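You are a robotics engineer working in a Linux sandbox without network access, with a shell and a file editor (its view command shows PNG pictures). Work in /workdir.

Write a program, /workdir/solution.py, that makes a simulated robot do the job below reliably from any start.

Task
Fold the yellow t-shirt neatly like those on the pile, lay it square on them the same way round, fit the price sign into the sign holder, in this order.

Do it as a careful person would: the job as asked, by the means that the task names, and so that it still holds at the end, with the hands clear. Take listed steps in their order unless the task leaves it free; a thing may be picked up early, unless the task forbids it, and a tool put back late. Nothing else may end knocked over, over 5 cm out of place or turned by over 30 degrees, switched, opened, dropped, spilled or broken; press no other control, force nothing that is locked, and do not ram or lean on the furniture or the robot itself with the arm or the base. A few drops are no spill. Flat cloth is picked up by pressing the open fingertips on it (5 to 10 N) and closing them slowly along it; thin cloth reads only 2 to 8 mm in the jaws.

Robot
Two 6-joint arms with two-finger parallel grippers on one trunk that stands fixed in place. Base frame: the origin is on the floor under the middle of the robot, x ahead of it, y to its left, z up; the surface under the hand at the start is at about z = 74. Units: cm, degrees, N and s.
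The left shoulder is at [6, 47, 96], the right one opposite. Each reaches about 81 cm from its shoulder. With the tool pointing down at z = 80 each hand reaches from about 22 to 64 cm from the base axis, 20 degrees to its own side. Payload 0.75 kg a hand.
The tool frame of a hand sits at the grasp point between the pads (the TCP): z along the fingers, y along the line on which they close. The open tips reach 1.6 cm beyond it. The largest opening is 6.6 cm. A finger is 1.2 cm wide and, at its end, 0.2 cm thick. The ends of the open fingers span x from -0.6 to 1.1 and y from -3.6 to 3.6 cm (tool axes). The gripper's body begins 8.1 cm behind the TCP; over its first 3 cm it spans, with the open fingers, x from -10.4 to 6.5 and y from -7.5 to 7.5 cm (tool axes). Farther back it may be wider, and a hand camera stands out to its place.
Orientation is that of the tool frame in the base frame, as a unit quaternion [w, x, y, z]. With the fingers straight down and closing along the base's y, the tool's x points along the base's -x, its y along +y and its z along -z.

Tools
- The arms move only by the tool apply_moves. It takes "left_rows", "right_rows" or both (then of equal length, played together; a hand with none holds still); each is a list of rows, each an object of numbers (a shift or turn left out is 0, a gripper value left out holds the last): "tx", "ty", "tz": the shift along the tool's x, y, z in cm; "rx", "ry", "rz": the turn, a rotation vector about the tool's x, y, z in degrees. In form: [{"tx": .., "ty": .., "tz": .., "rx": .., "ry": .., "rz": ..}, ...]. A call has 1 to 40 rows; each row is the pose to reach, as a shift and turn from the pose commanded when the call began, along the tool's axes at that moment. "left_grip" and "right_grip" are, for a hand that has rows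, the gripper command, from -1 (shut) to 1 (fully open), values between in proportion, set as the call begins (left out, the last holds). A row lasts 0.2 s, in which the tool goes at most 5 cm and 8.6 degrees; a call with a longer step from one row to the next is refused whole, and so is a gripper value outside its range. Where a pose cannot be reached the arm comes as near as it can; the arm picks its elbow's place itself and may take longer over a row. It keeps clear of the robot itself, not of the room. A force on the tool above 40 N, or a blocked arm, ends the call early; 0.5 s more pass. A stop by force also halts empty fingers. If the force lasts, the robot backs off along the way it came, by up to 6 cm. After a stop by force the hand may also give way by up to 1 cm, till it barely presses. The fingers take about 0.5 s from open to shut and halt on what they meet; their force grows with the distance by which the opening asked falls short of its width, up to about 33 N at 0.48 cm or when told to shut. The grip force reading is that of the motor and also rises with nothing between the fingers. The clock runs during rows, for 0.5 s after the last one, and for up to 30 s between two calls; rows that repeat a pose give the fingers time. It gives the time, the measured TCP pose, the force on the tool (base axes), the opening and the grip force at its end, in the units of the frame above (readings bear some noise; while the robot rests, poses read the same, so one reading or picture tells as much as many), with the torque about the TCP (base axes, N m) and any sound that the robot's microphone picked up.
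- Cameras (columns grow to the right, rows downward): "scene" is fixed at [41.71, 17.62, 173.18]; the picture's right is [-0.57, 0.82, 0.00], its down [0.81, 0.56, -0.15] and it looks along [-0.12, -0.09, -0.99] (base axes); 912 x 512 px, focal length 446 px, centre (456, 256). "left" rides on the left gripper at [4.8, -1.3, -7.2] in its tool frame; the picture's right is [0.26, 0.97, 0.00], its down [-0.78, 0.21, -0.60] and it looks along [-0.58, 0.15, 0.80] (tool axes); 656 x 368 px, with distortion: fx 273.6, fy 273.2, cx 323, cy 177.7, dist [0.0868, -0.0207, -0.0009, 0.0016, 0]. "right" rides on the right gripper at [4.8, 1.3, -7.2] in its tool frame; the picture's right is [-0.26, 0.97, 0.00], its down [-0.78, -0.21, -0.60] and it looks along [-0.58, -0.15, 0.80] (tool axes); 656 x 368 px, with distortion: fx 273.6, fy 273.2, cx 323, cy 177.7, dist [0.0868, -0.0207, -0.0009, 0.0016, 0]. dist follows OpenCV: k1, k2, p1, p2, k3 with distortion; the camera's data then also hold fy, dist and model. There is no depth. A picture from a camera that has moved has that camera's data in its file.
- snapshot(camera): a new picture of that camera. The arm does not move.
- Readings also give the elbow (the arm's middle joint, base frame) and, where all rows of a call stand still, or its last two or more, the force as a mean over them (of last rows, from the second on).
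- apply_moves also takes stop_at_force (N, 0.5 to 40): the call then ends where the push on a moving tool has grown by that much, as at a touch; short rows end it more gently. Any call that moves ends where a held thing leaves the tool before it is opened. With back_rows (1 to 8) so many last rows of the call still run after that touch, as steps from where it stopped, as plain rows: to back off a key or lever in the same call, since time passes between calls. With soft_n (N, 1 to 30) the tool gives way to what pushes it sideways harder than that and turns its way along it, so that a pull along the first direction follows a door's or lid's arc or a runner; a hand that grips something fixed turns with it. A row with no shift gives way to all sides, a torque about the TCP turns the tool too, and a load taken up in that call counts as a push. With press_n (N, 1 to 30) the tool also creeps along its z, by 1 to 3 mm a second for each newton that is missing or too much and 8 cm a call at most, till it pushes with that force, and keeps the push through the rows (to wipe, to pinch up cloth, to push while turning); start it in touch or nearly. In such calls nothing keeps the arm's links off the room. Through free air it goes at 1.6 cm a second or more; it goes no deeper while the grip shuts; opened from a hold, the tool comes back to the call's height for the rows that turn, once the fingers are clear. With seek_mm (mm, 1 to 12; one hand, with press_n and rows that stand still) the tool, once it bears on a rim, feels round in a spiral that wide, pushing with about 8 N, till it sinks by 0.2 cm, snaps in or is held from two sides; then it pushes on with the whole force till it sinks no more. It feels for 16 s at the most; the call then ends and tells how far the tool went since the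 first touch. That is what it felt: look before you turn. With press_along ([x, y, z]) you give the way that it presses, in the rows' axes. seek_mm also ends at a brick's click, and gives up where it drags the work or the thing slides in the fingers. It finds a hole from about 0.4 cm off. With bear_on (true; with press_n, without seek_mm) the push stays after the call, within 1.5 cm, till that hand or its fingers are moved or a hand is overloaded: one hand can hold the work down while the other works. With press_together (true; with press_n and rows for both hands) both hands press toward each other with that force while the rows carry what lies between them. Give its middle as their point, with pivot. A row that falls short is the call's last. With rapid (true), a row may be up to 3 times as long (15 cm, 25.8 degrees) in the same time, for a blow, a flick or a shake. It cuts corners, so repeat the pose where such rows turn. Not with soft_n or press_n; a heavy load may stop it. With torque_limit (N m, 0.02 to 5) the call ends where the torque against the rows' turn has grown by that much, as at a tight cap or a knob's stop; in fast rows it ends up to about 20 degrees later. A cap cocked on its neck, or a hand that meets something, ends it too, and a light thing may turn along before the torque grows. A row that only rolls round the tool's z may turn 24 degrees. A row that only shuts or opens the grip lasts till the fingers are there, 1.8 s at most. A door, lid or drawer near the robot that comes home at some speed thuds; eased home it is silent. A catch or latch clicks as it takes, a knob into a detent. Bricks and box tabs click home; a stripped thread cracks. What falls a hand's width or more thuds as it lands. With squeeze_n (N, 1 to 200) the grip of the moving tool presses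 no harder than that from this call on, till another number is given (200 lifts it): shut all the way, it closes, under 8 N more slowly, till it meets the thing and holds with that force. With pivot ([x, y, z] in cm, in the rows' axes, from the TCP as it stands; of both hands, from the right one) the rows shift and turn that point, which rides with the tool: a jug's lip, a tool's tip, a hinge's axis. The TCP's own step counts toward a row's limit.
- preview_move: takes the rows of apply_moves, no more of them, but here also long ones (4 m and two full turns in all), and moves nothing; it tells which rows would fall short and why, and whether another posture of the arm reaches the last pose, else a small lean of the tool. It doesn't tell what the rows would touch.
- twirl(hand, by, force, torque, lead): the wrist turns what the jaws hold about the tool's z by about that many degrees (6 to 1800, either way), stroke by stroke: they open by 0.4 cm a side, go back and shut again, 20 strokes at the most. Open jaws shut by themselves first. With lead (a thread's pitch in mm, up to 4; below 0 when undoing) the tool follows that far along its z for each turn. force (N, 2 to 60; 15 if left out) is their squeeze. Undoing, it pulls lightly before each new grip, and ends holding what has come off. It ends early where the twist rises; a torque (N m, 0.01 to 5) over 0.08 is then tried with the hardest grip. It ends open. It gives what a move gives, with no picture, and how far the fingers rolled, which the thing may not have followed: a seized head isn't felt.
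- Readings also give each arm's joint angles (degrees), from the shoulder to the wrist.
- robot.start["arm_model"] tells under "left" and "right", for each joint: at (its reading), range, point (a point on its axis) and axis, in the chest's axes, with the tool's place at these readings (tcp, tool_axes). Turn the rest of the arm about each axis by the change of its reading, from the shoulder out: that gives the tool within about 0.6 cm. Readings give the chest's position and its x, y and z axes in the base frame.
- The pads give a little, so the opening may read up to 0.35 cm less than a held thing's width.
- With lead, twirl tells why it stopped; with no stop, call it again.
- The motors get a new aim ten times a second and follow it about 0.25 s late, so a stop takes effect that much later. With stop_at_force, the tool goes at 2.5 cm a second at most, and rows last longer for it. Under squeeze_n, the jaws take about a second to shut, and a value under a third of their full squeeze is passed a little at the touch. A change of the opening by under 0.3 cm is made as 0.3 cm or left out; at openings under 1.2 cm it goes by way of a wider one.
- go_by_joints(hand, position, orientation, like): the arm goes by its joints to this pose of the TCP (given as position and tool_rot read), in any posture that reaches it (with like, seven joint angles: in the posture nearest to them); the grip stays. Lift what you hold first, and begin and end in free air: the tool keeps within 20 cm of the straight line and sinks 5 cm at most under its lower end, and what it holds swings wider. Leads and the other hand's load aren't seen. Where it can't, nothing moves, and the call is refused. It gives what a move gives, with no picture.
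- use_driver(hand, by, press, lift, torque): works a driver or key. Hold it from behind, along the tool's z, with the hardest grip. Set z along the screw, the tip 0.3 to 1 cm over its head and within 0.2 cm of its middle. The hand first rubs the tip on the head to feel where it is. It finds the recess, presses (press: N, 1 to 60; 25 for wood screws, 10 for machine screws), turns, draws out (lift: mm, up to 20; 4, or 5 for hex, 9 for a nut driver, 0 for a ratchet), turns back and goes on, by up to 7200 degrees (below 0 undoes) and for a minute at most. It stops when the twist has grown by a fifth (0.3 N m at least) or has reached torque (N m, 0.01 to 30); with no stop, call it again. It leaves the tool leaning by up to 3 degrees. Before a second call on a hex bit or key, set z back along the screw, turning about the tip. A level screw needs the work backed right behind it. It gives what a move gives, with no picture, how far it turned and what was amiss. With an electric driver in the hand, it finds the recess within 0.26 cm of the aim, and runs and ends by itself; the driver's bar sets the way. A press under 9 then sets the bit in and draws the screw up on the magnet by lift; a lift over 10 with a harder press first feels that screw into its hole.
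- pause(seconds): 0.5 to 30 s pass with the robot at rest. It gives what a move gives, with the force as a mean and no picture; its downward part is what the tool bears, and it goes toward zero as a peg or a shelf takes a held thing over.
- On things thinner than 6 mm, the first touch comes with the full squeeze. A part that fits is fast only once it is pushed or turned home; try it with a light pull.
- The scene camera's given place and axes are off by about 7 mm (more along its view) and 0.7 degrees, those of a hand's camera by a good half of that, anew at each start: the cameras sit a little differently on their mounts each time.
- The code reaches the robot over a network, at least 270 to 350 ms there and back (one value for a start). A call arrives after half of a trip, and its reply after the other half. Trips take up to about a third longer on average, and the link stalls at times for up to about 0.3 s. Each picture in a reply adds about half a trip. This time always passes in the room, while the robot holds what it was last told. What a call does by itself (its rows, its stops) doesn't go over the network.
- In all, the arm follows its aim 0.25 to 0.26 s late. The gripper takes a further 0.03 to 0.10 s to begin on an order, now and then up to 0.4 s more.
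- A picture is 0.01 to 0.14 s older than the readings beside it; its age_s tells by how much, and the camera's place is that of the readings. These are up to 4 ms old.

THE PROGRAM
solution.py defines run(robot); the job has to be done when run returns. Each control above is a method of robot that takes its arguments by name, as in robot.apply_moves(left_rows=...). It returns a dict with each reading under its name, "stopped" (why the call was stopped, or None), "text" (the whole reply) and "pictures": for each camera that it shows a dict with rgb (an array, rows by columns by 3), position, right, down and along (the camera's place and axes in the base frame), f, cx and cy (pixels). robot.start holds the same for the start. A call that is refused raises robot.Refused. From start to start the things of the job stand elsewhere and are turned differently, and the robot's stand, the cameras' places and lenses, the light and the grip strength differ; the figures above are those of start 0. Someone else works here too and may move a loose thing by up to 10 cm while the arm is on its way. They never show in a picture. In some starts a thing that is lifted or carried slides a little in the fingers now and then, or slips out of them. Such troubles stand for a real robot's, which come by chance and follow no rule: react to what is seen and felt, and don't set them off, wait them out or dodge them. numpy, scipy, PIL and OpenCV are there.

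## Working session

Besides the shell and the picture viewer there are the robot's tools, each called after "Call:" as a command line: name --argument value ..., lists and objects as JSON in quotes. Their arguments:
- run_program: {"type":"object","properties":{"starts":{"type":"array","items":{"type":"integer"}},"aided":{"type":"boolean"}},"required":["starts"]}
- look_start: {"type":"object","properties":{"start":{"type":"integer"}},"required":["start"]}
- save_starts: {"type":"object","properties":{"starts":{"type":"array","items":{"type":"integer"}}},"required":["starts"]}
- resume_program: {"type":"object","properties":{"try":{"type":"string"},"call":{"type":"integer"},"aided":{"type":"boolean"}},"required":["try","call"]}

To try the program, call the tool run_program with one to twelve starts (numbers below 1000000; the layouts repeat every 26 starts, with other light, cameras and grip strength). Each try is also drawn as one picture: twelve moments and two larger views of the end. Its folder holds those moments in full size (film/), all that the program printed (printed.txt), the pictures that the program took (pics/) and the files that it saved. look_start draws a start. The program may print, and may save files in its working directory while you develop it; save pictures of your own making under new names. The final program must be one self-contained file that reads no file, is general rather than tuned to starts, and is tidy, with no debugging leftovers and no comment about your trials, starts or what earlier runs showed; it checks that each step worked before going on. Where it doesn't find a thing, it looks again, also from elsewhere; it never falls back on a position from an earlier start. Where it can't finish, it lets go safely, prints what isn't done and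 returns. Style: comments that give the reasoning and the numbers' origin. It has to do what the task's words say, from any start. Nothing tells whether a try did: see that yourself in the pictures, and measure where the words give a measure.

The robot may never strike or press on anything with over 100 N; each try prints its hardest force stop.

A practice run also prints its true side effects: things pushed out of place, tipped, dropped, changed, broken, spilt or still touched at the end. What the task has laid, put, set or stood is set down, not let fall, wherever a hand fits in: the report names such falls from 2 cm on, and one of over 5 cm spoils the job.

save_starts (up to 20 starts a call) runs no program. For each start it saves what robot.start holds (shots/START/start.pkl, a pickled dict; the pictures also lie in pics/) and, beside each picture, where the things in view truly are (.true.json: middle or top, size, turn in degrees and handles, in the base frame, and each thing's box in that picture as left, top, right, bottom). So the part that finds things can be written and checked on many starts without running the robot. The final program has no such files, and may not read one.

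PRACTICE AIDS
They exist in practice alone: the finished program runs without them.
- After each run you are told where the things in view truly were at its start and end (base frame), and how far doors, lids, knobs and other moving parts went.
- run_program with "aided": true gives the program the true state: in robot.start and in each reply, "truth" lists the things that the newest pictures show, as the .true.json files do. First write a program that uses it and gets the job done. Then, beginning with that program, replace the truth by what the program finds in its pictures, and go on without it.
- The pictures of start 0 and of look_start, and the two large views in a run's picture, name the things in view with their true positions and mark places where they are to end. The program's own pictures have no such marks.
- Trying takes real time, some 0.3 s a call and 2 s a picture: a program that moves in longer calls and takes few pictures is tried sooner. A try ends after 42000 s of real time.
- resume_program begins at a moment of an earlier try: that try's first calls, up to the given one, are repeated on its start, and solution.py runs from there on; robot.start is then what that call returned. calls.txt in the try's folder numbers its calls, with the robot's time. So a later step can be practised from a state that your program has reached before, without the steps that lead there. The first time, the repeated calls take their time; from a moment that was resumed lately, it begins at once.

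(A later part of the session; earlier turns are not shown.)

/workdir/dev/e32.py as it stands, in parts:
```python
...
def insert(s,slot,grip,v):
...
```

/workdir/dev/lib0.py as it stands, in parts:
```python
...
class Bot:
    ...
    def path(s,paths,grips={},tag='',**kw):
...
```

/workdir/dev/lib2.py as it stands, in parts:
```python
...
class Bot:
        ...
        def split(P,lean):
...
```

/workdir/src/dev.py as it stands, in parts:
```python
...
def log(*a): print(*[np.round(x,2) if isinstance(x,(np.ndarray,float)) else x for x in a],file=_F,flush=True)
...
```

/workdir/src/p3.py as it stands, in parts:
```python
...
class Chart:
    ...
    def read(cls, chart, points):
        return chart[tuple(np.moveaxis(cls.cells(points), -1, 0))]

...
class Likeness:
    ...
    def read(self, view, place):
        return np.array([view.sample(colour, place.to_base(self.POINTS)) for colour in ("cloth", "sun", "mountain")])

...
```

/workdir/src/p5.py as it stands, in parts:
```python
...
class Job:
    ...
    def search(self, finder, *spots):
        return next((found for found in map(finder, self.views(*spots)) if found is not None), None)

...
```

```bash
cd /workdir; ls runs | tail -14; ls runs/044_start172/pics | head -12; grep -n "TRIAL\|^FT\|^TS\|snap" runs/044_start172/log.txt | sed -n 8,40p | cut -c1-150; grep -n "def fit_closely" -B48 -A45 src/p3.py
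```

```text
043_start181
043_start199
044_start158
044_start160
044_start161
044_start164
044_start169
044_start172
044_start173
044_start174
044_start175
044_start180
044_start181
044_start190
000_left.json
000_left.png
000_right.json
000_right.png
000_scene.json
000_scene.png
004_scene.json
004_scene.png
007_scene.json
007_scene.png
009_scene.json
009_scene.png
18:  snap 17 scene ('own', [[49.6, 30.0, 74.2], [55.8, 33.7, 74.2], [64.6, 25.2, 74.1], [49.5, 39.1, 74.1]], [65.2, 33.5, 74.5], 84.4)
27:  snap 23 right ([32.4, -7.5, 76.5], -120.0, 0) ([56.0, -2.8], -1.0) ([55.9, -2.7], -4.0)
31:  snap 26 right ([32.4, -7.5, 76.5], -120.0, 0) ([56.0, -2.8], -1.0) ([55.9, -2.7], -4.0)
45:TRIAL 0 5 [-0.24 -0.43]
50:FT over [ 1.900e-01 -7.000e-02  7.674e+01]
51:  snap 43 right ([33.8, 0.5, 79.2], -90.0, 1) ([55.9, -2.7], -4.0) ([56.0, -2.8], -1.0)
52:TS over [-0.5 -0.3 79.2] -90.0 1
54:FT seek [ 0.46  0.1  75.32]
56:  snap 46 right ([33.7, 0.8, 78.0], -89.0, 13) ([55.9, -2.7], -4.0) ([56.0, -2.8], -1.0)
57:TS end [-0.2 -0.2 78. ] -89.0 13
62:  snap 51 right ([33.7, 0.8, 81.8], -89.0, 15) ([55.9, -2.7], -4.0) ([56.0, -2.8], -1.0)
63:TS out [-0.2 -0.2 81.8] -89.0 15
76:  snap 64 right ([32.5, -7.3, 76.5], -120.0, 0) ([56.0, -2.8], -1.0) ([55.9, -2.7], -4.0)
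82:  snap 69 right ([32.5, -7.3, 76.5], -120.0, 0) ([56.0, -2.8], -1.0) ([55.9, -2.7], -4.0)
95:TRIAL 1 0 [0.26 0.3 ]
100:FT over [ 0.36 -0.58 77.09]
101:  snap 85 right ([33.2, 0.7, 79.4], -89.0, 12) ([55.9, -2.7], -4.0) ([56.0, -2.8], -1.0)
102:TS over [-0.3  0.3 79.4] -89.0 12
104:FT down [ 0.43 -0.63 75.2 ]
106:FT s [ 0.36 -0.49 75.09]
108:FT s [-5.000e-02 -2.200e-01  7.543e+01]
110:FT s [-0.66 -0.09 75.14]
112:FT end [-0.65 -0.11 75.12]
114:  snap 92 right ([33.2, 0.5, 77.6], -88.0, 15) ([55.9, -2.7], -4.0) ([56.0, -2.8], -1.0)
115:TS end [-0.5  0.3 77.6] -88.0 15
120:  snap 97 right ([32.8, 1.0, 82.2], -92.0, 23) ([56.0, -2.8], -1.0) ([55.9, -2.7], -4.0)
121:TS out [-0.   0.7 82.2] -92.0 23
134:  snap 110 right ([33.4, -5.7, 76.5], -126.0, 0) ([56.0, -2.8], -1.0) ([55.9, -2.7], -4.0)
140:  snap 115 right ([33.4, -5.7, 76.5], -126.0, 0) ([56.0, -2.8], -1.0) ([55.9, -2.7], -4.0)
154:TRIAL 2 1 [ 0.14 -0.18]
159:FT over [ 0.3  -0.57 77.14]
160:  snap 132 right ([33.8, 2.8, 79.8], -90.0, 12) ([55.9, -2.7], -4.0) ([56.0, -2.8], -1.0)
161:TS over [ 1.8 -0.3 79.8] -90.0 12
225-        terms = [x[:6] / vec(0.6, 0.6, 1.0, 0.6, 0.6, 0.6)]
226-        for waist, roll, dx, dy in errors.values():
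227-            terms.append([waist / 1.3, (roll + 3.2 * waist) / 0.6, dx / 0.3, dy / 0.3])
228-        for hand, read, pixel in sightings:
229-            point, turn = true_pose(hand, read, errors[hand])
230-            tip = point + TIP * turn.apply(UP)
231-            off = (camera.project(tip) - pixel) / camera.focal * (camera.position - tip)[2] / 0.15
232-            terms.append(off / (1 + off @ off / 9) ** 0.25)       # a stray sighting counts less
233-        return np.concatenate(terms)
234-
235-    x = least_squares(misfit, np.zeros(14)).x
236-    return (x[:3], Rot.from_rotvec(x[3:6], degrees=True)), dict(zip(HANDS, x[6:].reshape(2, 4)))
237-
238-
239-# ---------------------------------------------------------------- finding things
240-
241-def table_top(view, z=TABLE):
242-    """The part of the chart at height z that has the table behind it."""
243-    green = Chart.blobs(Chart.of(view, "table", z) > 0.5, 30)
244-    mask = np.zeros(Chart.POINTS.shape[:2], np.uint8)
245-    if green:
246-        cells = Chart.cells(np.vstack([part for part in green if len(part) > len(green[0]) / 8]))
247-        cv2.fillConvexPoly(mask, cv2.convexHull(cells[:, ::-1].copy()), 1)
248-    return mask > 0
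249-
250-
251-def best_small_thing(view, looks, blobs, band):
252-    """Fit each look to each blob. Gives the place that stands out best, or None."""
253-    found = []
254-    for blob in blobs:
255-        for look in looks:
256-            place = fit(view, look, [Place(blob.mean(0), heading) for heading in range(0, 180, 15)], (2 * band, band))
257-            seen, contrast = look[0].match(view, place, 2 * band)
258-            points, normals = look[0].edge(view, place)
259-            on_table = np.nanmean(view.sample("table", points + normals)) if seen else 0
260-            if seen > 0.7 and contrast > 0.48 and on_table > 0.4:
261-                found.append((contrast + 0.3 * on_table, len(found), place))
262-    return max(found)[2] if found else None
263-
264-
265-def find_holder(view):
266-    brown = ndimage.binary_opening(Chart.of(view, "holder", HOLDER_TOP) > 0.5) & table_top(view, HOLDER_TOP)
267-    brown &= distance("right", Chart.POINTS) < 85
268-    blobs = [blob for blob in Chart.blobs(brown, 8) if len(blob) * Chart.STEP ** 2 < 70]
269-    found = best_small_thing(view, [HOLDER_LOOK], blobs, 0.4)
270-    return found and Place(found.origin, nearest_turn(found.heading, 90))
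271-
272-
273:def fit_closely(view, near, *looks):
274-    """A small thing near that place in a hand camera's picture: its place and the look that fits
275-    it best, or twice None. Its size there tells how far behind its given place the camera is."""
276-    found = []
277-    for look in looks:
278-        turns = range(-30, 46, 15) if look is FALLEN_SIGN_LOOK else [0]
279-        guesses = [Place(near(ahead, left), near.heading + turn)
280-                   for ahead, left, turn in combinations(range(-2, 3), np.arange(-2, 2.1, 0.5), turns)]
281-        for back in np.arange(-1, 3.1, 0.5):
282-            moved = copy.copy(view)
283-            moved.position = view.position - back * view.axes[2]
284-            place = fit(moved, look, guesses, (0.6, 0.3, 0.15))
285-            seen, contrast = look[0].match(moved, place, 0.3)
286-            if seen > 0.5 and contrast > 0.28:
287-                found.append((contrast, len(found), place, look))
288-    log('CLOSE', [(round(float(f[0]), 2), f[1], f[2], looks.index(f[3])) for f in sorted(found)[-1:]])  #DEV
289-    return max(found)[2:] if found else (None, None)
290-
291-
292-def top_edge(view, lying):
293-    """The fallen sign's place, headed to its top edge: its pale text lies nearer to that."""
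294-    own = combinations(*[np.arange(-2.1, 2.11, 0.05)] * 2, [TABLE + SIGN_THICK])
295-    light = np.nan_to_num(view.sample("light", lying.to_base(own)), nan=-9)
296-    text = own[light > (np.median(light) + np.percentile(light, 98)) / 2].mean(0)
297-    log('TEXT', lying, text)  #DEV
298-    return Place(lying.origin, lying.heading + nearest_turn(0, heading_of(text), 90))
299-
300-
301-def find_sign(view, holder):
302-    """The place of the sign, standing or fallen; None if it isn't seen."""
303-    dark = (Chart.of(view, "sign", TABLE + 4) > 0.5) & ndimage.binary_erosion(table_top(view, TABLE + 4), iterations=2)
304-    dark &= (holder.outside(Chart.POINTS, HOLDER_LONG, HOLDER_WIDE) > 0) & (distance("right", Chart.POINTS) < 85)
305-    blobs = [blob for blob in Chart.blobs(ndimage.binary_opening(dark), 2.5) if len(blob) * Chart.STEP ** 2 < 45]
306-    found = best_small_thing(view, [SIGN_LOOK, FALLEN_SIGN_LOOK], blobs, 0.35)
307-    return found and Place(found.origin, nearest_turn(found.heading, holder.heading))
308-
309-
310-def find_pile(view, near=None):
311-    """The pile's place, collar ahead: anywhere, or within 12 cm of where it was."""
312-    cloth = ndimage.binary_fill_holes(Chart.of(view, "cloth", PILE_TOP) > 0.5)
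313-    spots = Chart.POINTS[::8, ::8][ndimage.binary_dilation(cloth, iterations=16)[::8, ::8]]
314-    headings = range(-180, 180, 12) if near is None else near.heading + np.arange(-36, 37, 12)
315-    suns = [blob.mean(0) for blob in Chart.blobs(Chart.of(view, "sun", PILE_TOP) > 0.5, 2) if len(blob) < 300]
316-    guesses = [Place(sun + way(heading) + 2.35 * way(heading + 90), heading) for sun in suns for heading in headings]
317-    guesses += [Place(spot, heading) for spot in spots for heading in headings if abs(wrap(heading)) < 50]
318-    guesses = [guess for guess in guesses if near is None or np.linalg.norm(guess.origin - near.origin) < 12]
```

```bash
cd /workdir; sed -i 's/r.-?\\d+\\.?\\d\*./r"-?\\d+\\.?\\d*(?:e[-+]\\d+)?"/' dev/s44.py; head -3 dev/s44.py; python3 dev/s44.py 044 | grep -v "^   "; sed -n 1,110p src/p3.py
```

```text
import glob,re,sys,numpy as np,collections
def nums(s): return [float(x) for x in re.findall(r"-?\d+\.?\d*(?:e[-+]\d+)?",s)]
A=collections.defaultdict(list); S=collections.defaultdict(list)
158 lost 0 standup 0 trouble 0 thud 0 trials 18 err [ 0.13 -0.24 -0.11 74.67  0.61] sd [0.24 0.23 0.05 0.03]
160 lost 0 standup 0 trouble 0 thud 0 trials 18 err [-0.26  0.1   0.17 74.53  0.39] sd [0.28 0.25 0.06 0.05]
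161 lost 0 standup 0 trouble 0 thud 0 trials 18 err [-0.8   0.56  0.14 74.56  0.11] sd [0.58 0.27 0.08 0.01]
164 lost 0 standup 0 trouble 0 thud 0 trials 18 err [-0.33  0.43 -0.21 74.84  0.22] sd [0.43 0.29 0.1  0.16]
169 lost 0 standup 0 trouble 0 thud 0 trials 18 err [-0.62  0.55 -0.18 74.78  0.11] sd [0.4  0.22 0.08 0.09]
172 lost 0 standup 4 trouble 0 thud 0 trials 18 err [-1.200e-01  2.500e-01 -6.000e-02  7.456e+01  1.100e-01] sd [0.91 0.32 0.26 0.24]
173 lost 0 standup 0 trouble 0 thud 0 trials 18 err [-4.800e-01  4.300e-01 -3.000e-02  7.461e+01  2.800e-01] sd [0.39 0.23 0.15 0.14]
174 lost 0 standup 0 trouble 0 thud 0 trials 18 err [ 0.13 -0.28  0.11 74.56  0.94] sd [0.26 0.26 0.05 0.07]
175 lost 0 standup 0 trouble 0 thud 0 trials 18 err [ 0.08 -0.12 -0.13 74.69  0.78] sd [0.25 0.24 0.06 0.12]
180 lost 0 standup 0 trouble 0 thud 0 trials 18 err [-0.76 -0.25  0.15 74.43  0.11] sd [0.29 0.3  0.1  0.01]
181 lost 0 standup 0 trouble 0 thud 0 trials 18 err [-0.72  0.43  0.01   nan  0.  ] sd [0.24 0.16 0.12  nan]
190 lost 0 standup 0 trouble 0 thud 0 trials 18 err [-0.63  0.58 -0.27   nan  0.  ] sd [0.71 0.22 0.12  nan]
V 0 11 / 36 tilt at end 2.1 out 35.0
V 1 10 / 36 tilt at end 1.4 out 44.0
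V 2 8 / 36 tilt at end 2.9 out 32.0
V 3 12 / 36 tilt at end 1.7 out 41.0
V 4 7 / 36 tilt at end 3.0 out 36.0
V 5 18 / 36 tilt at end 1.8 out 22.0

# ---------------------------------------------------------------- pictures

class Camera:
    """The camera of a picture, shifted and turned from where the picture says it is."""

    def __init__(self, picture, shift=np.zeros(3), turn=Rot.identity()):
        self.position = np.array(picture["position"], float) + shift
        self.axes = turn.apply([picture["right"], picture["down"], picture["along"]])
        self.focal = vec(picture["f"], picture.get("fy", picture["f"]))
        self.centre = vec(picture["cx"], picture["cy"])
        self.dist = picture.get("dist")

    def project(self, points):
        own = (points - self.position) @ self.axes.T
        xy = own[..., :2] / np.maximum(own[..., 2:], 1e-3)
        if self.dist is not None:
            k1, k2, p1, p2, k3 = self.dist
            x, y = xy[..., 0], xy[..., 1]
            r2 = np.minimum(x * x + y * y, 3.0)       # the model folds back beyond the picture
            radial = 1 + k1 * r2 + k2 * r2 ** 2 + k3 * r2 ** 3
            xy = np.stack([x * radial + 2 * p1 * x * y + p2 * (r2 + 2 * x * x),
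                           y * radial + p1 * (r2 + 2 * y * y) + 2 * p2 * x * y], -1)
        return xy * self.focal + self.centre


class View(Camera):
    """A picture, sorted into the colours of the job."""

    def __init__(self, picture, shift=np.zeros(3), turn=Rot.identity()):
        super().__init__(picture, shift, turn)
        # Colour ratios are taken relative to the green table's, which cancels the camera's
        # colour cast and most of the shadows.
        rgb = cv2.GaussianBlur(picture["rgb"].astype(np.float32), (0, 0), 0.7)
        r, g, b = np.moveaxis(np.log(rgb + 4), -1, 0)
        ratios = np.stack([r - g, b - g, g], -1)
        greenish = (r - g < -0.1) & (b - g < -0.05) & (rgb[..., 1] > 50)
        table_colour = np.median(ratios[greenish], axis=0) if greenish.mean() > 0.02 else vec(-0.19, -0.25, 4.8)
        red, blue, light = np.moveaxis(ratios - table_colour, -1, 0).astype(np.float32)
        # Clusters as (red, blue): table (0, 0), cloth (0.4, -0.4), holder (0.7, -0.05), sign and
        # robot (0.3, 0.2), the print's mountain (0.1, 0.6) and sun (1.05, -0.15).
        neutral = ramp(blue + 0.5 * red, 0.08, 0.26) * ramp(red, 0.60, 0.45) * ramp(blue - red, 0.45, 0.30)
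        self.maps = {
            "table": ramp(red, 0.26, 0.10) * ramp(red, -0.26, -0.16) * ramp(blue, 0.20, 0.10),
            "cloth": ramp(red, 0.12, 0.30) * ramp(blue + 1.3 * np.maximum(red - 0.42, 0), -0.05, -0.25),
            "holder": ramp(red, 0.25, 0.55) * ramp(blue, -0.32, -0.20) * ramp(light, -0.05, -0.25),
            "grey": neutral * ramp(light, 0.25, 0.05),
            "sign": ramp(red, 0.06, 0.24) * ramp(red, 0.60, 0.45) * ramp(blue, -0.15, -0.02) * ramp(light, -0.1, -0.4),
            "mountain": ramp(blue, 0.35, 0.50) * ramp(light, -1.0, -0.8),
            "sun": ramp(red, 0.75, 0.90) * ramp(light, -0.65, -0.50),
            "light": light,
        }

    def sample(self, colour, points):
        """How much the picture shows of a colour at these points; NaN where they are out of view."""
        uv = self.project(points)
        return ndimage.map_coordinates(self.maps[colour], [uv[..., 1], uv[..., 0]], order=1, cval=np.nan)

    def sees(self, points):
        return ~np.isnan(self.sample("table", points))


class Chart:
    """A grid over the ground that the arms can reach, to see pictures as from straight above."""
    STEP = 0.25
    POINTS = np.stack(np.meshgrid(np.arange(15, 95, STEP), np.arange(-50, 75, STEP), 0.0, indexing="ij"), -1)[:, :, 0]

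    @classmethod
    def of(cls, view, colour, z):
        return view.sample(colour, cls.POINTS + UP * z)

    @classmethod
    def cells(cls, points):
        cells = np.round((points - cls.POINTS[0, 0])[..., :2] / cls.STEP).astype(np.int32)
        return np.clip(cells, 0, np.array(cls.POINTS.shape[:2], np.int32) - 1)

    @classmethod
    def read(cls, chart, points):
        return chart[tuple(np.moveaxis(cls.cells(points), -1, 0))]

    @classmethod
    def blobs(cls, mask, least):
        """The connected parts of at least that area (cm2), each as its points, largest first."""
        labels, count = ndimage.label(mask)
        sizes = np.bincount(labels.ravel(), minlength=count + 1) * cls.STEP ** 2
        return [cls.POINTS[labels == k] for k in np.argsort(-sizes) if k and sizes[k] >= least]


class Outline:
    """The edge of an upright prism, to be matched against the edge of a colour in a picture.

    corners run counter-clockwise in the thing's own frame. A side that faces the camera ends in
    the picture at the thing's foot, any other at its top.
    """

    def __init__(self, colour, corners, foot, top, closed=True, spacing=0.5):
        corners = np.array(corners, float)
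        points, normals = [], []
        for a, b in list(zip(corners, np.roll(corners, -1, 0)))[:None if closed else -1]:
            count = max(1, round(np.linalg.norm(b - a) / spacing))
            points += [[*(a + (b - a) * (i + 0.5) / count), 0] for i in range(count)]
            normals += [unit(vec(b[1] - a[1], a[0] - b[0], 0))] * count
        self.colour, self.foot, self.top = colour, foot, top
        self.corners, self.points, self.normals = np.pad(corners, ((0, 0), (0, 1))), np.array(points), np.array(normals)

    def edge(self, view, place):
        """Points along the edge as the camera sees it, and the outward directions there."""
        points = place.to_base(self.points)
        normals = place.to_base(self.normals) - place.origin
        points[:, 2] = np.where(np.sum((view.position - points) * normals, -1) > 0, self.foot, self.top)/workdir/dev/s44.py:15: RuntimeWarning: Mean of empty slice
  print('err',np.nanmean(a,0)[1:].round(2),'sd',np.nanstd(a,0)[1:5].round(2))
numpy/lib/_nanfunctions_impl.py:2015: RuntimeWarning: Degrees of freedom <= 0 for slice.
  var = nanvar(a, axis=axis, dtype=dtype, out=out, ddof=ddof,
```

```bash
cd /workdir; sed -n 110,215p src/p3.py; cat > dev/hv.py <<'E'
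import re,sys,cv2,numpy as np,glob
ims=[]
for f in sorted(glob.glob('runs/044_*/log.txt')):
    T=open(f).read()
    for blk in T.split('TRIAL')[1:]:
        k,n=blk.split()[:2]
        if n==sys.argv[1]:
            s=int(re.search(r'snap (\d+)',blk).group(1)); ps=sorted(glob.glob(f[:-7]+'pics/*right.png'))
            p=[p for p in ps if int(p.split('/')[-1].split('_')[0])==s][0]
            im=cv2.imread(p); cv2.putText(im,f[14:-8],(5,25),0,0.8,(255,255,255),2); ims.append(im); break
cv2.imwrite('view/a.jpg',cv2.resize(np.vstack([np.hstack(ims[i:i+3]) for i in range(0,12,3)]),None,fx=.75,fy=.75))
E
python3 dev/hv.py 0
```

```text
        points[:, 2] = np.where(np.sum((view.position - points) * normals, -1) > 0, self.foot, self.top)
        return points, normals

    def contrast(self, view, place, band):
        """Per edge point, the colour's share just inside minus just outside; NaN if unseen."""
        points, normals = self.edge(view, place)
        steps = np.array([-1, -0.6, -0.2, 0.2, 0.6, 1])[:, None, None] * band
        shares = view.sample(self.colour, points + normals * steps)
        return shares[:3].mean(0) - shares[3:].mean(0)

    def match(self, view, place, band):
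        """The share of the edge that is in view, and its mean contrast there."""
        contrast = self.contrast(view, place, band)
        seen = ~np.isnan(contrast)
        return seen.mean(), contrast[seen].mean() if seen.any() else 0.0


class Block(Outline):
    """The outline of a small box, whose upright edges are a large part of what is seen."""

    def edge(self, view, place):
        rays = np.vstack([place.to_base(self.corners + UP * z) for z in (self.foot, self.top)]) - view.position
        level = view.position + rays * (self.top - view.position[2]) / rays[:, 2:]
        hull = level[cv2.convexHull(level[:, :2].astype(np.float32), returnPoints=False).ravel()]
        sides = np.roll(hull, -1, 0) - hull
        lengths = np.linalg.norm(sides, axis=1)
        along = (np.arange(len(self.points)) + 0.5) / len(self.points) * lengths.sum()
        side = np.searchsorted(np.cumsum(lengths), along)
        ahead = sides[side] / lengths[side, None]
        return hull[side] + ahead * (along - (np.cumsum(lengths) - lengths)[side])[:, None], np.cross(ahead, UP)


def descend(cost, start, steps):
    start = np.array(start, float)
    simplex = np.vstack([start, start + np.diag(steps)])
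    return minimize(cost, start, method="Nelder-Mead",
                    options={"initial_simplex": simplex, "xatol": 0.01, "fatol": 0.01})


def fit(view, outlines, guesses, bands):
    """The place, near one of the guesses, where the outlines match best; bands narrow in turn."""
    def cost(x, band):
        return -sum(np.nansum(outline.contrast(view, Place(x, x[2]), band)) for outline in outlines)

    size = np.linalg.norm(outlines[0].points, axis=1).mean()
    found = sorted(([*guess.origin[:2], guess.heading] for guess in guesses), key=lambda x: cost(x, bands[0]))[:4]
    for band in bands:
        fits = [descend(lambda x: cost(x, band), x, [band, band, np.degrees(band / size)]) for x in found]
        found = [min(fits, key=lambda result: result.fun).x]
    return Place(found[0], found[0][2])


def box(long, wide):
    return [(-long / 2, -wide / 2), (long / 2, -wide / 2), (long / 2, wide / 2), (-long / 2, wide / 2)]


def mirrored(right_half):
    return right_half + [(ahead, -left) for ahead, left in right_half[::-1]]


def print_outlines(neck, z):
    """The sun and the blue mountain on the chest, for a shirt with its neck points that far ahead."""
    sun = [(neck - 12 + 1.5 * np.cos(a), -2.35 + 1.5 * np.sin(a)) for a in np.arange(12) * np.pi / 6]
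    mountain = [(neck - 17.2, 0.3), (neck - 15.3, -0.6), (neck - 13, 1.0), (neck - 13, 2.4), (neck - 17.2, 5.2)]
    return [Outline("sun", sun, z, z), Outline("mountain", mountain, z, z)]


# A folded shirt from above, about the middle of its box, collar ahead.
FOLDED = mirrored([(-11, -4), (-10.3, -8.4), (0, -8.9), (8.8, -9), (9.6, -6.9), (11, -5.1), (9.9, -2)])
PILE_LOOK = [Outline("cloth", FOLDED, TABLE + 1, PILE_TOP - 0.3), *print_outlines(11, PILE_TOP)]
PACKET_LOOK = print_outlines(11, STACK_TOP)
# The spread shirt's lower half, about the middle of its hem.
FLAT_LOOK = [Outline("cloth", [(20, 15.5), (0, 15.5), (0, -15.5), (20, -15.5)], TABLE, TABLE + 0.4, closed=False)]
# The print of the doubled shirt on the pile, about the middle of its fold.
DOUBLED_LOOK = print_outlines(NECK, PILE_TOP + 1)
HOLDER_LOOK = [Block("holder", box(HOLDER_LONG, HOLDER_WIDE), TABLE + 0.5, HOLDER_TOP, spacing=0.25)]
# The lower half of the standing sign mirrors the table's green.
SIGN_LOOK = [Block("sign", box(SIGN_WIDE, SIGN_THICK), TABLE + SIGN_HIGH / 2, TABLE + SIGN_HIGH, spacing=0.2)]
SEATED_SIGN_LOOK = [Block("sign", box(SIGN_WIDE, SIGN_THICK), SLOT_FLOOR + SIGN_HIGH - 1, SLOT_FLOOR + SIGN_HIGH, spacing=0.2)]
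FALLEN_SIGN_LOOK = [Block("sign", box(SIGN_WIDE, SIGN_HIGH), TABLE + SIGN_THICK / 2, TABLE + SIGN_THICK, spacing=0.3)]


def fingertip_offset(view, empty, tip, along):
    """Where a picture shows the shut fingers' tip, less where it is read; None if it is hidden.

    The fingers are the grey wedge that the picture without hands doesn't show.
    """
    ray = tip - view.position
    place = Place(tip, heading_of(along - ray * along[2] / ray[2]))
    steps = np.arange(-6, 6, 0.1)
    own = np.stack(np.meshgrid(steps, steps, tip[2], indexing="ij"), -1)[:, :, 0]
    points = place.to_base(own)
    labels, count = ndimage.label(ndimage.binary_opening(view.sample("grey", points) - empty.sample("grey", points) > 0.4))
    if not count:
        return None
    wedge = own[labels == np.bincount(labels.ravel())[1:].argmax() + 1]
    back = wedge[:, 0].max() - wedge[:, 0]
    end = wedge[back < 0.25].mean(0)
    # The wedge widens by 0.9 cm for each cm; the gripper's body, if it hides the tip, is blunt.
    widths = [np.ptp(wedge[back < depth, 1]) for depth in (0.55, 1.55)]
    if widths[0] > 1.3 or not 0.8 < widths[1] < 3 or not view.sees(place(end[0] + 1, end[1], tip[2])[None])[0]:
        return None
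    return place(end[0] + 0.3, end[1]) - place.origin


def fit_errors(picture, sightings):Traceback (most recent call last):
  File "/workdir/dev/hv.py", line 9, in <module>
    p=[p for p in ps if int(p.split('/')[-1].split('_')[0])==s][0]
      ~~~~~~~~~~~~~~~~~~~~~~~~~~~~~~~~~~~~~~~~~~~~~~~~~~~~~~~~~^^^
IndexError: list index out of range
```

View /workdir/view/a.jpg

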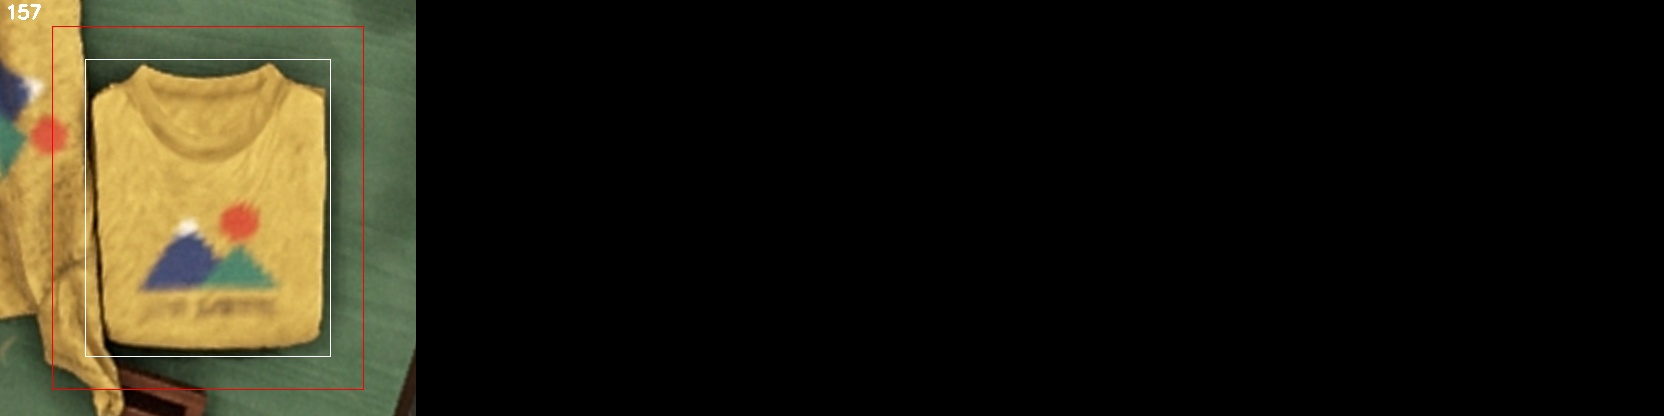

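```bash
cd /workdir; ls runs/044_start172/pics | grep png | tr '\n' ' '; echo; grep -c snap runs/044_start172/log.txt; grep snap runs/044_start172/log.txt | awk '{printf "%s ",$2}'
```

```text
000_left.png 000_right.png 000_scene.png 004_scene.png 007_scene.png 009_scene.png 011_scene.png 013_scene.png 018_scene.png 019_scene.png 020_scene.png 028_right.png 032_right.png 053_right.png 057_right.png 063_right.png 079_right.png 085_right.png 1005_right.png 1011_right.png 1016_right.png 104_right.png 113_right.png 119_right.png 134_right.png 139_right.png 158_right.png 167_right.png 172_right.png 187_right.png 192_right.png 211_right.png 219_right.png 224_right.png 238_right.png 244_right.png 247_scene.png 253_right.png 268_scene.png 272_right.png 289_right.png 297_right.png 302_right.png 316_right.png 321_right.png 324_scene.png 330_right.png 345_scene.png 350_right.png 368_right.png 374_right.png 379_right.png 393_right.png 398_right.png 415_right.png 418_right.png 424_right.png 437_right.png 442_right.png 460_right.png 468_right.png 473_right.png 486_right.png 491_right.png 495_scene.png 501_right.png 518_right.png 526_right.png 531_right.png 544_right.png 550_right.png 567_right.png 575_right.png 580_right.png 593_right.png 598_right.png 616_right.png 623_right.png 628_right.png 641_right.png 645_right.png 648_scene.png 654_right.png 668_scene.png 672_right.png 688_right.png 694_right.png 699_right.png 713_right.png 718_right.png 721_scene.png 727_right.png 741_scene.png 747_right.png 764_right.png 767_right.png 773_right.png 786_right.png 791_right.png 808_right.png 816_right.png 821_right.png 834_right.png 839_right.png 856_right.png 864_right.png 869_right.png 882_right.png 886_right.png 902_right.png 910_right.png 915_right.png 928_right.png 931_right.png 948_right.png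 956_right.png 961_right.png 974_right.png 979_right.png 982_scene.png 988_right.png 
118
3 5 7 9 11 15 16 17 23 26 43 46 51 64 69 85 92 97 110 115 132 139 144 157 162 179 186 191 204 209 212 218 232 236 252 259 264 277 282 285 291 305 310 327 333 338 351 356 372 375 380 393 398 415 422 427 440 445 448 454 471 478 483 496 501 518 525 530 543 548 565 572 577 589 593 596 602 616 620 636 642 647 660 665 668 674 688 694 711 714 719 732 737 754 761 766 779 784 801 808 813 826 830 846 853 858 871 874 891 898 903 916 921 924 930 947 953 958 
```

```bash
cd /workdir; cat > dev/hvl.py <<'E'
import re,glob
def picmap(d):
    T=open(d+'/log.txt').read()
    ns=[int(x) for x in re.findall(r'snap (\d+)',T)]
    ps=sorted([p for p in glob.glob(d+'/pics/*.png') if '/000_' not in p],key=lambda p:int(p.split('/')[-1].split('_')[0]))
    assert len(ns)==len(ps),(d,len(ns),len(ps))
    return T,dict(zip(ns,ps))
def nums(s): return [float(x) for x in re.findall(r"-?\d+\.?\d*(?:e[-+]\d+)?",s)]
E
cat > dev/hv.py <<'E'
import re,sys,cv2,numpy as np,glob
sys.path.insert(0,'dev'); from hvl import *
ims=[]
for d in sorted(glob.glob('runs/044_*')):
    T,M=picmap(d)
    for blk in T.split('TRIAL')[1:]:
        k,n=blk.split()[:2]
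        if n==sys.argv[1]:
            im=cv2.imread(M[int(re.search(r'snap (\d+)',blk).group(1))]); cv2.putText(im,d[14:],(5,25),0,0.8,(255,255,255),2); ims.append(im); break
cv2.imwrite('view/a.jpg',cv2.resize(np.vstack([np.hstack(ims[i:i+3]) for i in range(0,12,3)]),None,fx=.75,fy=.75))
E
python3 dev/hv.py 0
```

```text
(no output)
```

View /workdir/view/a.jpg

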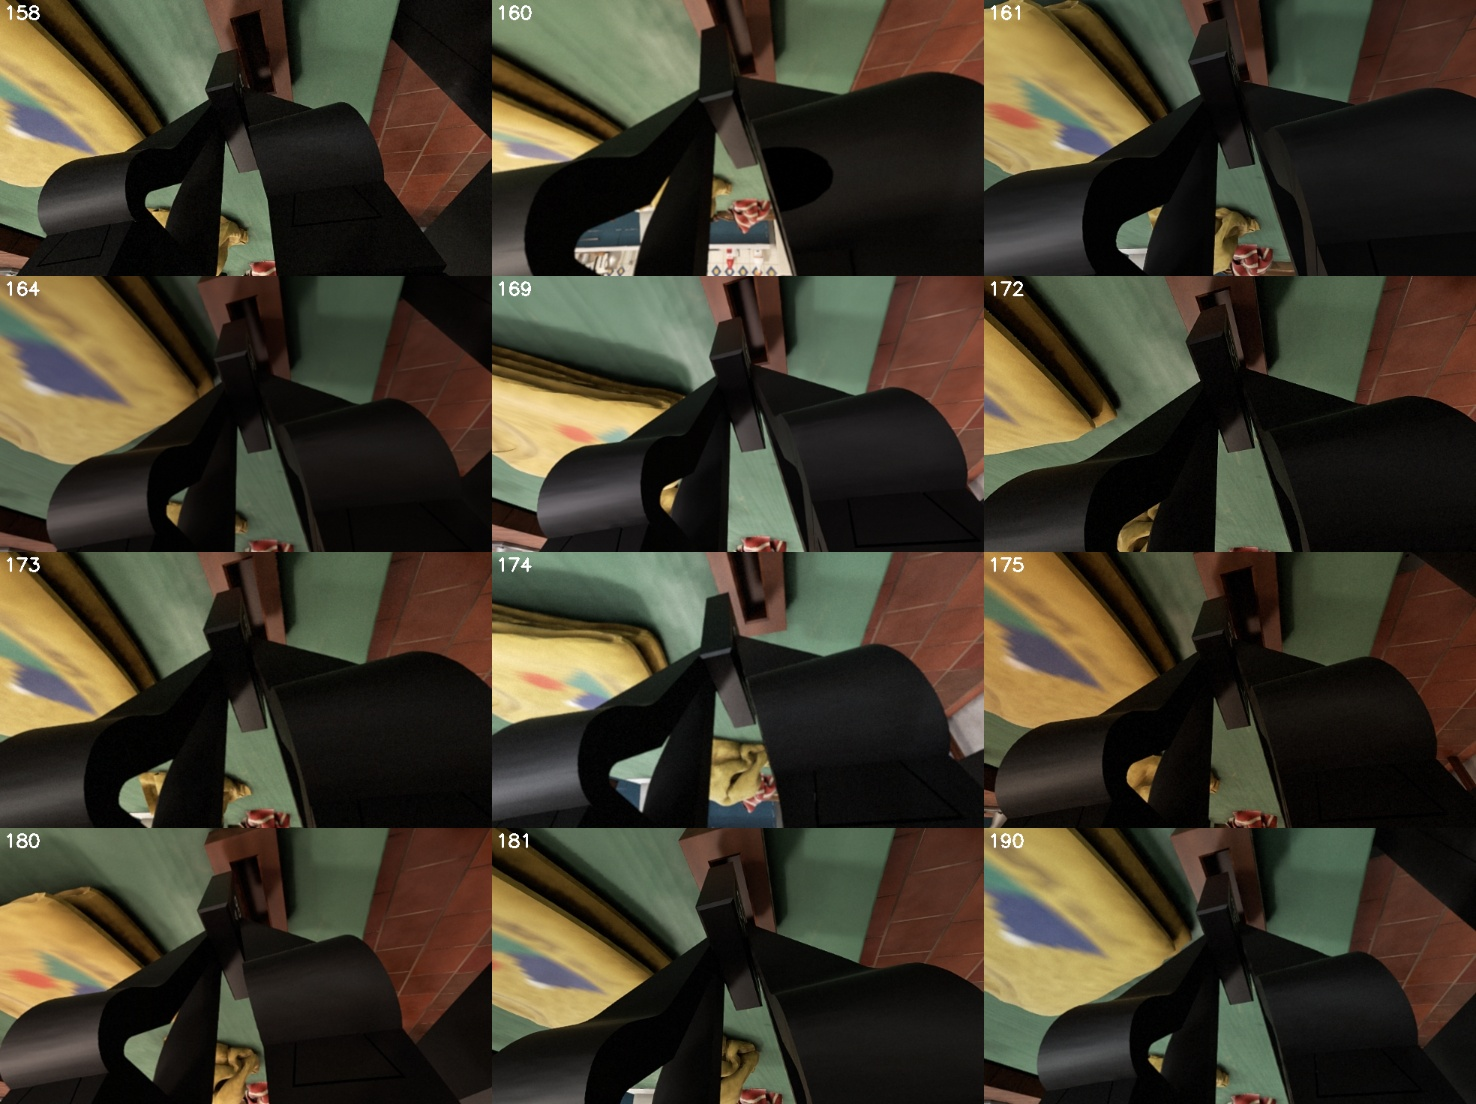

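```bash
cd /workdir; cat > dev/s44b.py <<'E'
import re,sys,numpy as np,glob
sys.path.insert(0,'dev'); from hvl import *
np.set_printoptions(suppress=True,linewidth=200)
lean={0:(10,7),1:(10,7),2:(10,7),3:(10,14),4:(6,10),5:(0,0)}
for d in sorted(glob.glob('runs/044_*')):
    T=open(d+'/log.txt').read(); B=T.split('TRIAL'); R=[]
    H=nums(re.search(r"'(?:centre|top)': \[[^]]*\]",[l for l in T.split('\n') if l.startswith("{'name'")][0]).group(0))
    for a,blk in zip(B,B[1:]):
        L=blk.split('\n'); k,n,ba,bl=nums(L[0]); g=lambda p:[nums(l) for l in L if l.startswith(p)]
        if not g('TS out'): continue
        a=a.split('TS out')[-1].split('\n'); cl=[nums(l) for l in a if l.startswith('CLOSE')]; sn=[nums(l) for l in a if l.startswith('  snap') and 'right' in l][-1]
        o,ft=g('TS over')[0],g('FT')[0]; p,r=np.radians(lean[n])
        e=(o[0]+2.5*np.sin(p)-ft[0]-ba,o[1]-2.5*np.sin(r)-ft[1]-bl)
        R.append((n,*e,cl[0][3]-H[1],H[0]-cl[0][2],cl[-1][3]-sn[2],sn[1]-cl[-1][2],cl[0][1],cl[-1][1],sn[4],sn[1]-H[0],sn[2]-H[1]))
    R=np.array(R)
    print(d[14:],H[:2],'err by lean',*[np.median(R[np.isin(R[:,0],v),1:3],0).round(2) for v in([0,1,2],[3],[4],[5])],'mad',np.median(abs(R[:,1:3]-np.median(R[:,1:3],0)),0).round(2),'holder est',np.median(R[:,3:5],0).round(2),'sign est',np.median(R[:,5:7],0).round(2),np.median(R[:,7:],0).round(0))
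E
python3 dev/s44b.py
```

```text
158 [33.5, -19.0] err by lean [ 0.17 -0.12] [ 0.11 -0.15] [ 0.09 -0.18] [ 0.11 -0.1 ] mad [0.04 0.04] holder est [-0.3 -0.1] sign est [-0.4 -0.5] [  7.   8. -76.   4. -12.]
160 [38.5, 6.0] err by lean [-0.61  0.04] [-0.18  0.04] [-0.22  0.07] [-0.18  0.08] mad [0.22 0.02] holder est [-1.6 -0.1] sign est [-1.2  -0.45] [  6.   8. -73.   1. -13.]
161 [38.5, 1.0] err by lean [-1.15  0.57] [-0.65  0.7 ] [-1.1   0.63] [-0.45  0.6 ] mad [0.35 0.03] holder est [-1.9  0.6] sign est [-0.55  0.7 ] [   4.    5. -122.    6.  -12.]
164 [33.5, -14.0] err by lean [-0.3   0.47] [0.02 0.45] [-0.12  0.5 ] [0.04 0.44] mad [0.23 0.02] holder est [0.2 0.6] sign est [0.35 0.45] [   4.    6. -102.   -3.   -8.]
169 [38.5, -4.0] err by lean [-0.27  0.49] [-0.39  0.45] [-0.76  0.49] [-0.92  0.52] mad [0.33 0.02] holder est [-0.1  0.4] sign est [0.45 0.3 ] [   5.    7. -102.    7.   -9.]
172 [33.5, 1.0] err by lean [-0.46  0.26] [-0.21  0.31] [0.1  0.21] [-0.45  0.19] mad [0.22 0.04] holder est [-0.1  0.3] sign est [ 0.2 -0.1] [   3.    2. -120.   -1.   -8.]
173 [43.5, -4.0] err by lean [-0.35  0.3 ] [-0.43  0.41] [-0.48  0.45] [-0.56  0.36] mad [0.16 0.05] holder est [-0.9  0.3] sign est [-0.6  0.2] [  3.   6. -73.   4.  -4.]
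174 [43.5, 1.0] err by lean [ 0.11 -0.27] [ 0.1  -0.34] [ 0.14 -0.28] [ 0.   -0.27] mad [0.06 0.02] holder est [-0.8 -0.5] sign est [-0.6 -0.9] [  5.   8. -67.   7. -13.]
175 [38.5, -14.0] err by lean [ 0.13 -0.15] [ 0.27 -0.2 ] [ 0.08 -0.19] [ 0.19 -0.18] mad [0.07 0.03] holder est [ 0.1 -0.1] sign est [ 0.15 -0.1 ] [  4.   8. -66.  -4.  -1.]
180 [33.5, 1.0] err by lean [-0.72 -0.3 ] [-0.76 -0.29] [-0.54 -0.19] [-0.84 -0.21] mad [0.15 0.06] holder est [-1.2 -0.4] sign est [-0.5 -0.2] [   6.    8. -124.   11.  -12.]
181 [43.5, -4.0] err by lean [-0.43  0.34] [-0.86  0.42] [-0.79  0.34] [-0.67  0.31] mad [0.19 0.04] holder est [-0.8  0.2] sign est [-0.25  0.3 ] [  3.   7. -70.   2. -13.]
190 [33.5, -14.0] err by lean [-0.45  0.45] [-0.35  0.38] [-1.51  0.46] [0.09 0.48] mad [0.49 0.03] holder est [0.05 0.6 ] sign est [0.45 0.4 ] [   4.    7. -102.   -3.   -8.]
```

```bash
cd /workdir; sed -e 's/^    print(d\[14:\].*/    if d[14:] in ("161","190","169"): print(d);print(R.round(2))/' dev/s44b.py > /tmp/x.py; python3 /tmp/x.py; cat > dev/hv2.py <<'E'
import re,sys,cv2,numpy as np,glob
sys.path.insert(0,'dev'); from hvl import *
ims=[]
for d in sorted(glob.glob('runs/044_*')):
    T,M=picmap(d)
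    ns=[int(x) for x in re.findall(r'snap (\d+) right',T.split('TRIAL')[0])]
    im=cv2.imread(M[ns[int(sys.argv[1])]]); cv2.putText(im,d[14:],(5,25),0,0.8,(255,255,255),2); ims.append(im)
cv2.imwrite('view/a.jpg',cv2.resize(np.vstack([np.hstack(ims[i:i+3]) for i in range(0,12,3)]),None,fx=.8,fy=.8))
E
python3 dev/hv2.py 1
```

```text
runs/044_start161
[[   5.     -0.09    0.48   -1.8     0.5    -1.1     0.9     3.      6.   -122.      6.5   -12.  ]
 [   0.     -1.2     0.61   -1.9     0.6    -0.2     0.6     4.      3.   -122.      6.5   -11.1 ]
 [   1.     -0.42    0.57   -1.9     0.6    -1.      0.8     4.      5.   -122.      6.9    -9.9 ]
 [   2.     -1.38    0.57   -2.      0.6    -0.1     0.7     4.      1.   -119.      6.5   -10.6 ]
 [   3.     -0.49    0.64   -1.9     0.5    -0.9     0.8     4.      6.   -122.      5.8   -12.6 ]
 [   4.     -1.1     0.57   -1.8     0.5    -0.2     0.6     3.      3.   -121.      6.6   -11.1 ]
 [   5.     -0.7     0.6    -1.8     0.5    -0.7     0.7     3.      5.   -122.      5.8   -12.3 ]
 [   0.     -0.69    0.61   -1.9     0.6    -0.7     0.8     4.      6.   -121.      6.    -12.3 ]
 [   1.     -1.2     0.55   -1.9     0.6    -0.4     0.6     4.      4.   -122.      6.6   -11.1 ]
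 [   2.     -0.74    0.45   -1.8     0.5    -0.6     0.7     3.      5.   -122.      6.    -12.3 ]
 [   3.     -1.27    0.74   -1.9     0.6    -0.2     0.6     4.      1.   -121.      6.5   -10.7 ]
 [   4.     -1.38    0.63   -2.      0.6    -0.1     0.6     4.      3.   -122.      6.9   -10.8 ]
 [   5.     -0.45    0.6    -1.9     0.6    -0.8     0.8     4.      6.   -122.      6.1   -12.2 ]
 [   0.     -1.15    0.49   -1.9     0.6    -0.2     0.6     4.      4.   -122.      6.4   -11.4 ]
 [   1.     -0.42    0.6    -1.9     0.6    -0.8     0.8     4.      6.   -121.      6.1   -12.2 ]
 [   2.     -1.15    0.55   -1.9     0.6    -0.3     0.7     4.      4.   -121.      6.5   -11.1 ]
 [   3.     -0.65    0.7    -1.9     0.6    -0.8     0.7     4.      6.   -121.      5.9   -12.4 ]
 [   4.     -0.8     0.67   -1.8     0.6    -0.5     0.7     4.      5.   -121.      6.1   -11.9 ]]
runs/044_start169
[[   2.     -0.27    0.48   -0.1     0.5     0.2     0.4     5.      7.   -102.      7.    -10.4 ]
 [   3.     -0.43    0.42   -0.1     0.4     0.3     0.3     5.      7.   -102.      6.6   -10.1 ]
 [   4.     -0.76    0.5    -0.1     0.4     0.7     0.1     5.      6.   -101.      6.6    -9.3 ]
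 [   5.     -0.92    0.53   -0.1     0.5     0.8     0.1     5.      5.   -102.      6.6    -8.8 ]
 [   0.     -0.27    0.52   -0.1     0.4     0.2     0.3     5.      7.   -102.      6.3   -10.9 ]
 [   1.     -0.85    0.48   -0.1     0.4     0.8     0.1     5.      5.   -105.      6.8    -9.3 ]
 [   2.     -0.25    0.51   -0.1     0.4     0.2     0.3     5.      7.   -103.      6.6   -10.6 ]
 [   3.     -0.39    0.45   -0.1     0.4     0.3     0.4     5.      7.   -101.      6.4   -10.2 ]
 [   4.     -0.81    0.47   -0.1     0.4     0.6     0.3     5.      8.    -98.      6.6    -8.5 ]
 [   5.     -1.19    0.51   -0.1     0.5     1.     -0.1     5.      3.   -108.      6.8    -8.4 ]
 [   0.     -0.01    0.51   -0.1     0.4     0.      0.4     5.      7.   -102.      6.4   -11.1 ]
 [   1.     -0.79    0.49   -0.2     0.4     0.6     0.2     5.      6.   -102.      6.6    -9.3 ]
 [   2.     -0.98    0.47   -0.1     0.5     0.8     0.3     5.      8.    -97.      6.5    -8.1 ]
 [   3.     -0.16    0.51   -0.1     0.4     0.1     0.3     5.      7.   -103.      6.5   -10.9 ]
 [   4.     -0.13    0.49   -0.1     0.4     0.      0.4     5.      5.    -93.      6.4    -8.8 ]
 [   5.     -0.87    0.52   -0.1     0.4     0.7     0.1     5.      6.   -102.      6.7    -8.9 ]
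 [   0.     -0.11    0.46   -0.1     0.4     0.1     0.3     5.      7.   -103.      6.7   -10.8 ]
 [   1.     -0.93    0.5    -0.1     0.4     0.8     0.1     5.      5.   -104.      6.8    -9.  ]]
runs/044_start190
[[   5.     -0.34    0.52    0.1     0.6     0.5     0.4     5.      7.   -103.     -2.3    -8.5 ]
 [   0.     -0.19    0.46    0.      0.6     0.2     0.4     4.      7.   -101.     -2.6    -8.4 ]
 [   1.     -1.21    0.52    0.1     0.7     1.2     0.1     5.      1.   -105.     -2.6    -7.5 ]
 [   2.     -0.03    0.43    0.      0.6     0.      0.4     4.      7.   -102.     -2.9    -9.1 ]
 [   3.     -0.35    0.34    0.      0.6     0.4     0.4     4.      7.   -102.     -2.6    -8.  ]
 [   4.     -1.52    0.46    0.      0.6     1.5     0.      4.      0.   -102.     -2.4    -6.7 ]
 [   5.      0.2     0.39    0.1     0.6    -0.1     0.4     4.      7.   -102.     -2.9    -9.5 ]
 [   0.     -1.02    0.41    0.1     0.5     1.1     0.1     4.      2.   -103.     -2.4    -7.8 ]
 [   1.      0.07    0.42    0.1     0.6     0.      0.4     5.      7.   -102.     -2.8    -9.  ]
 [   2.     -1.2     0.52    0.1     0.7     1.2     0.2     5.      1.   -102.     -2.5    -7.  ]
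 [   3.      0.1     0.41    0.1     0.6     0.      0.4     4.      7.   -102.     -2.8    -9.2 ]
 [   4.     -1.13    0.43    0.1     0.6     1.2     0.2     4.      3.   -101.     -2.4    -6.5 ]
 [   5.      0.09    0.48    0.      0.6     0.      0.4     4.      7.   -102.     -2.9    -9.3 ]
 [   0.     -0.45    0.45    0.      0.6     0.6     0.4     4.      6.   -101.     -2.7    -8.  ]
 [   1.     -1.22    0.46    0.      0.6     1.3     0.1     5.      1.   -104.     -2.5    -7.1 ]
 [   2.      0.06    0.41    0.      0.6     0.      0.4     4.      7.   -103.     -2.8    -9.1 ]
 [   3.     -0.46    0.38    0.      0.6     0.4     0.4     4.      7.   -101.     -2.6    -8.  ]
 [   4.     -1.51    0.5     0.1     0.6     1.4    -0.1     4.      0.   -103.     -2.6    -7.2 ]]
```

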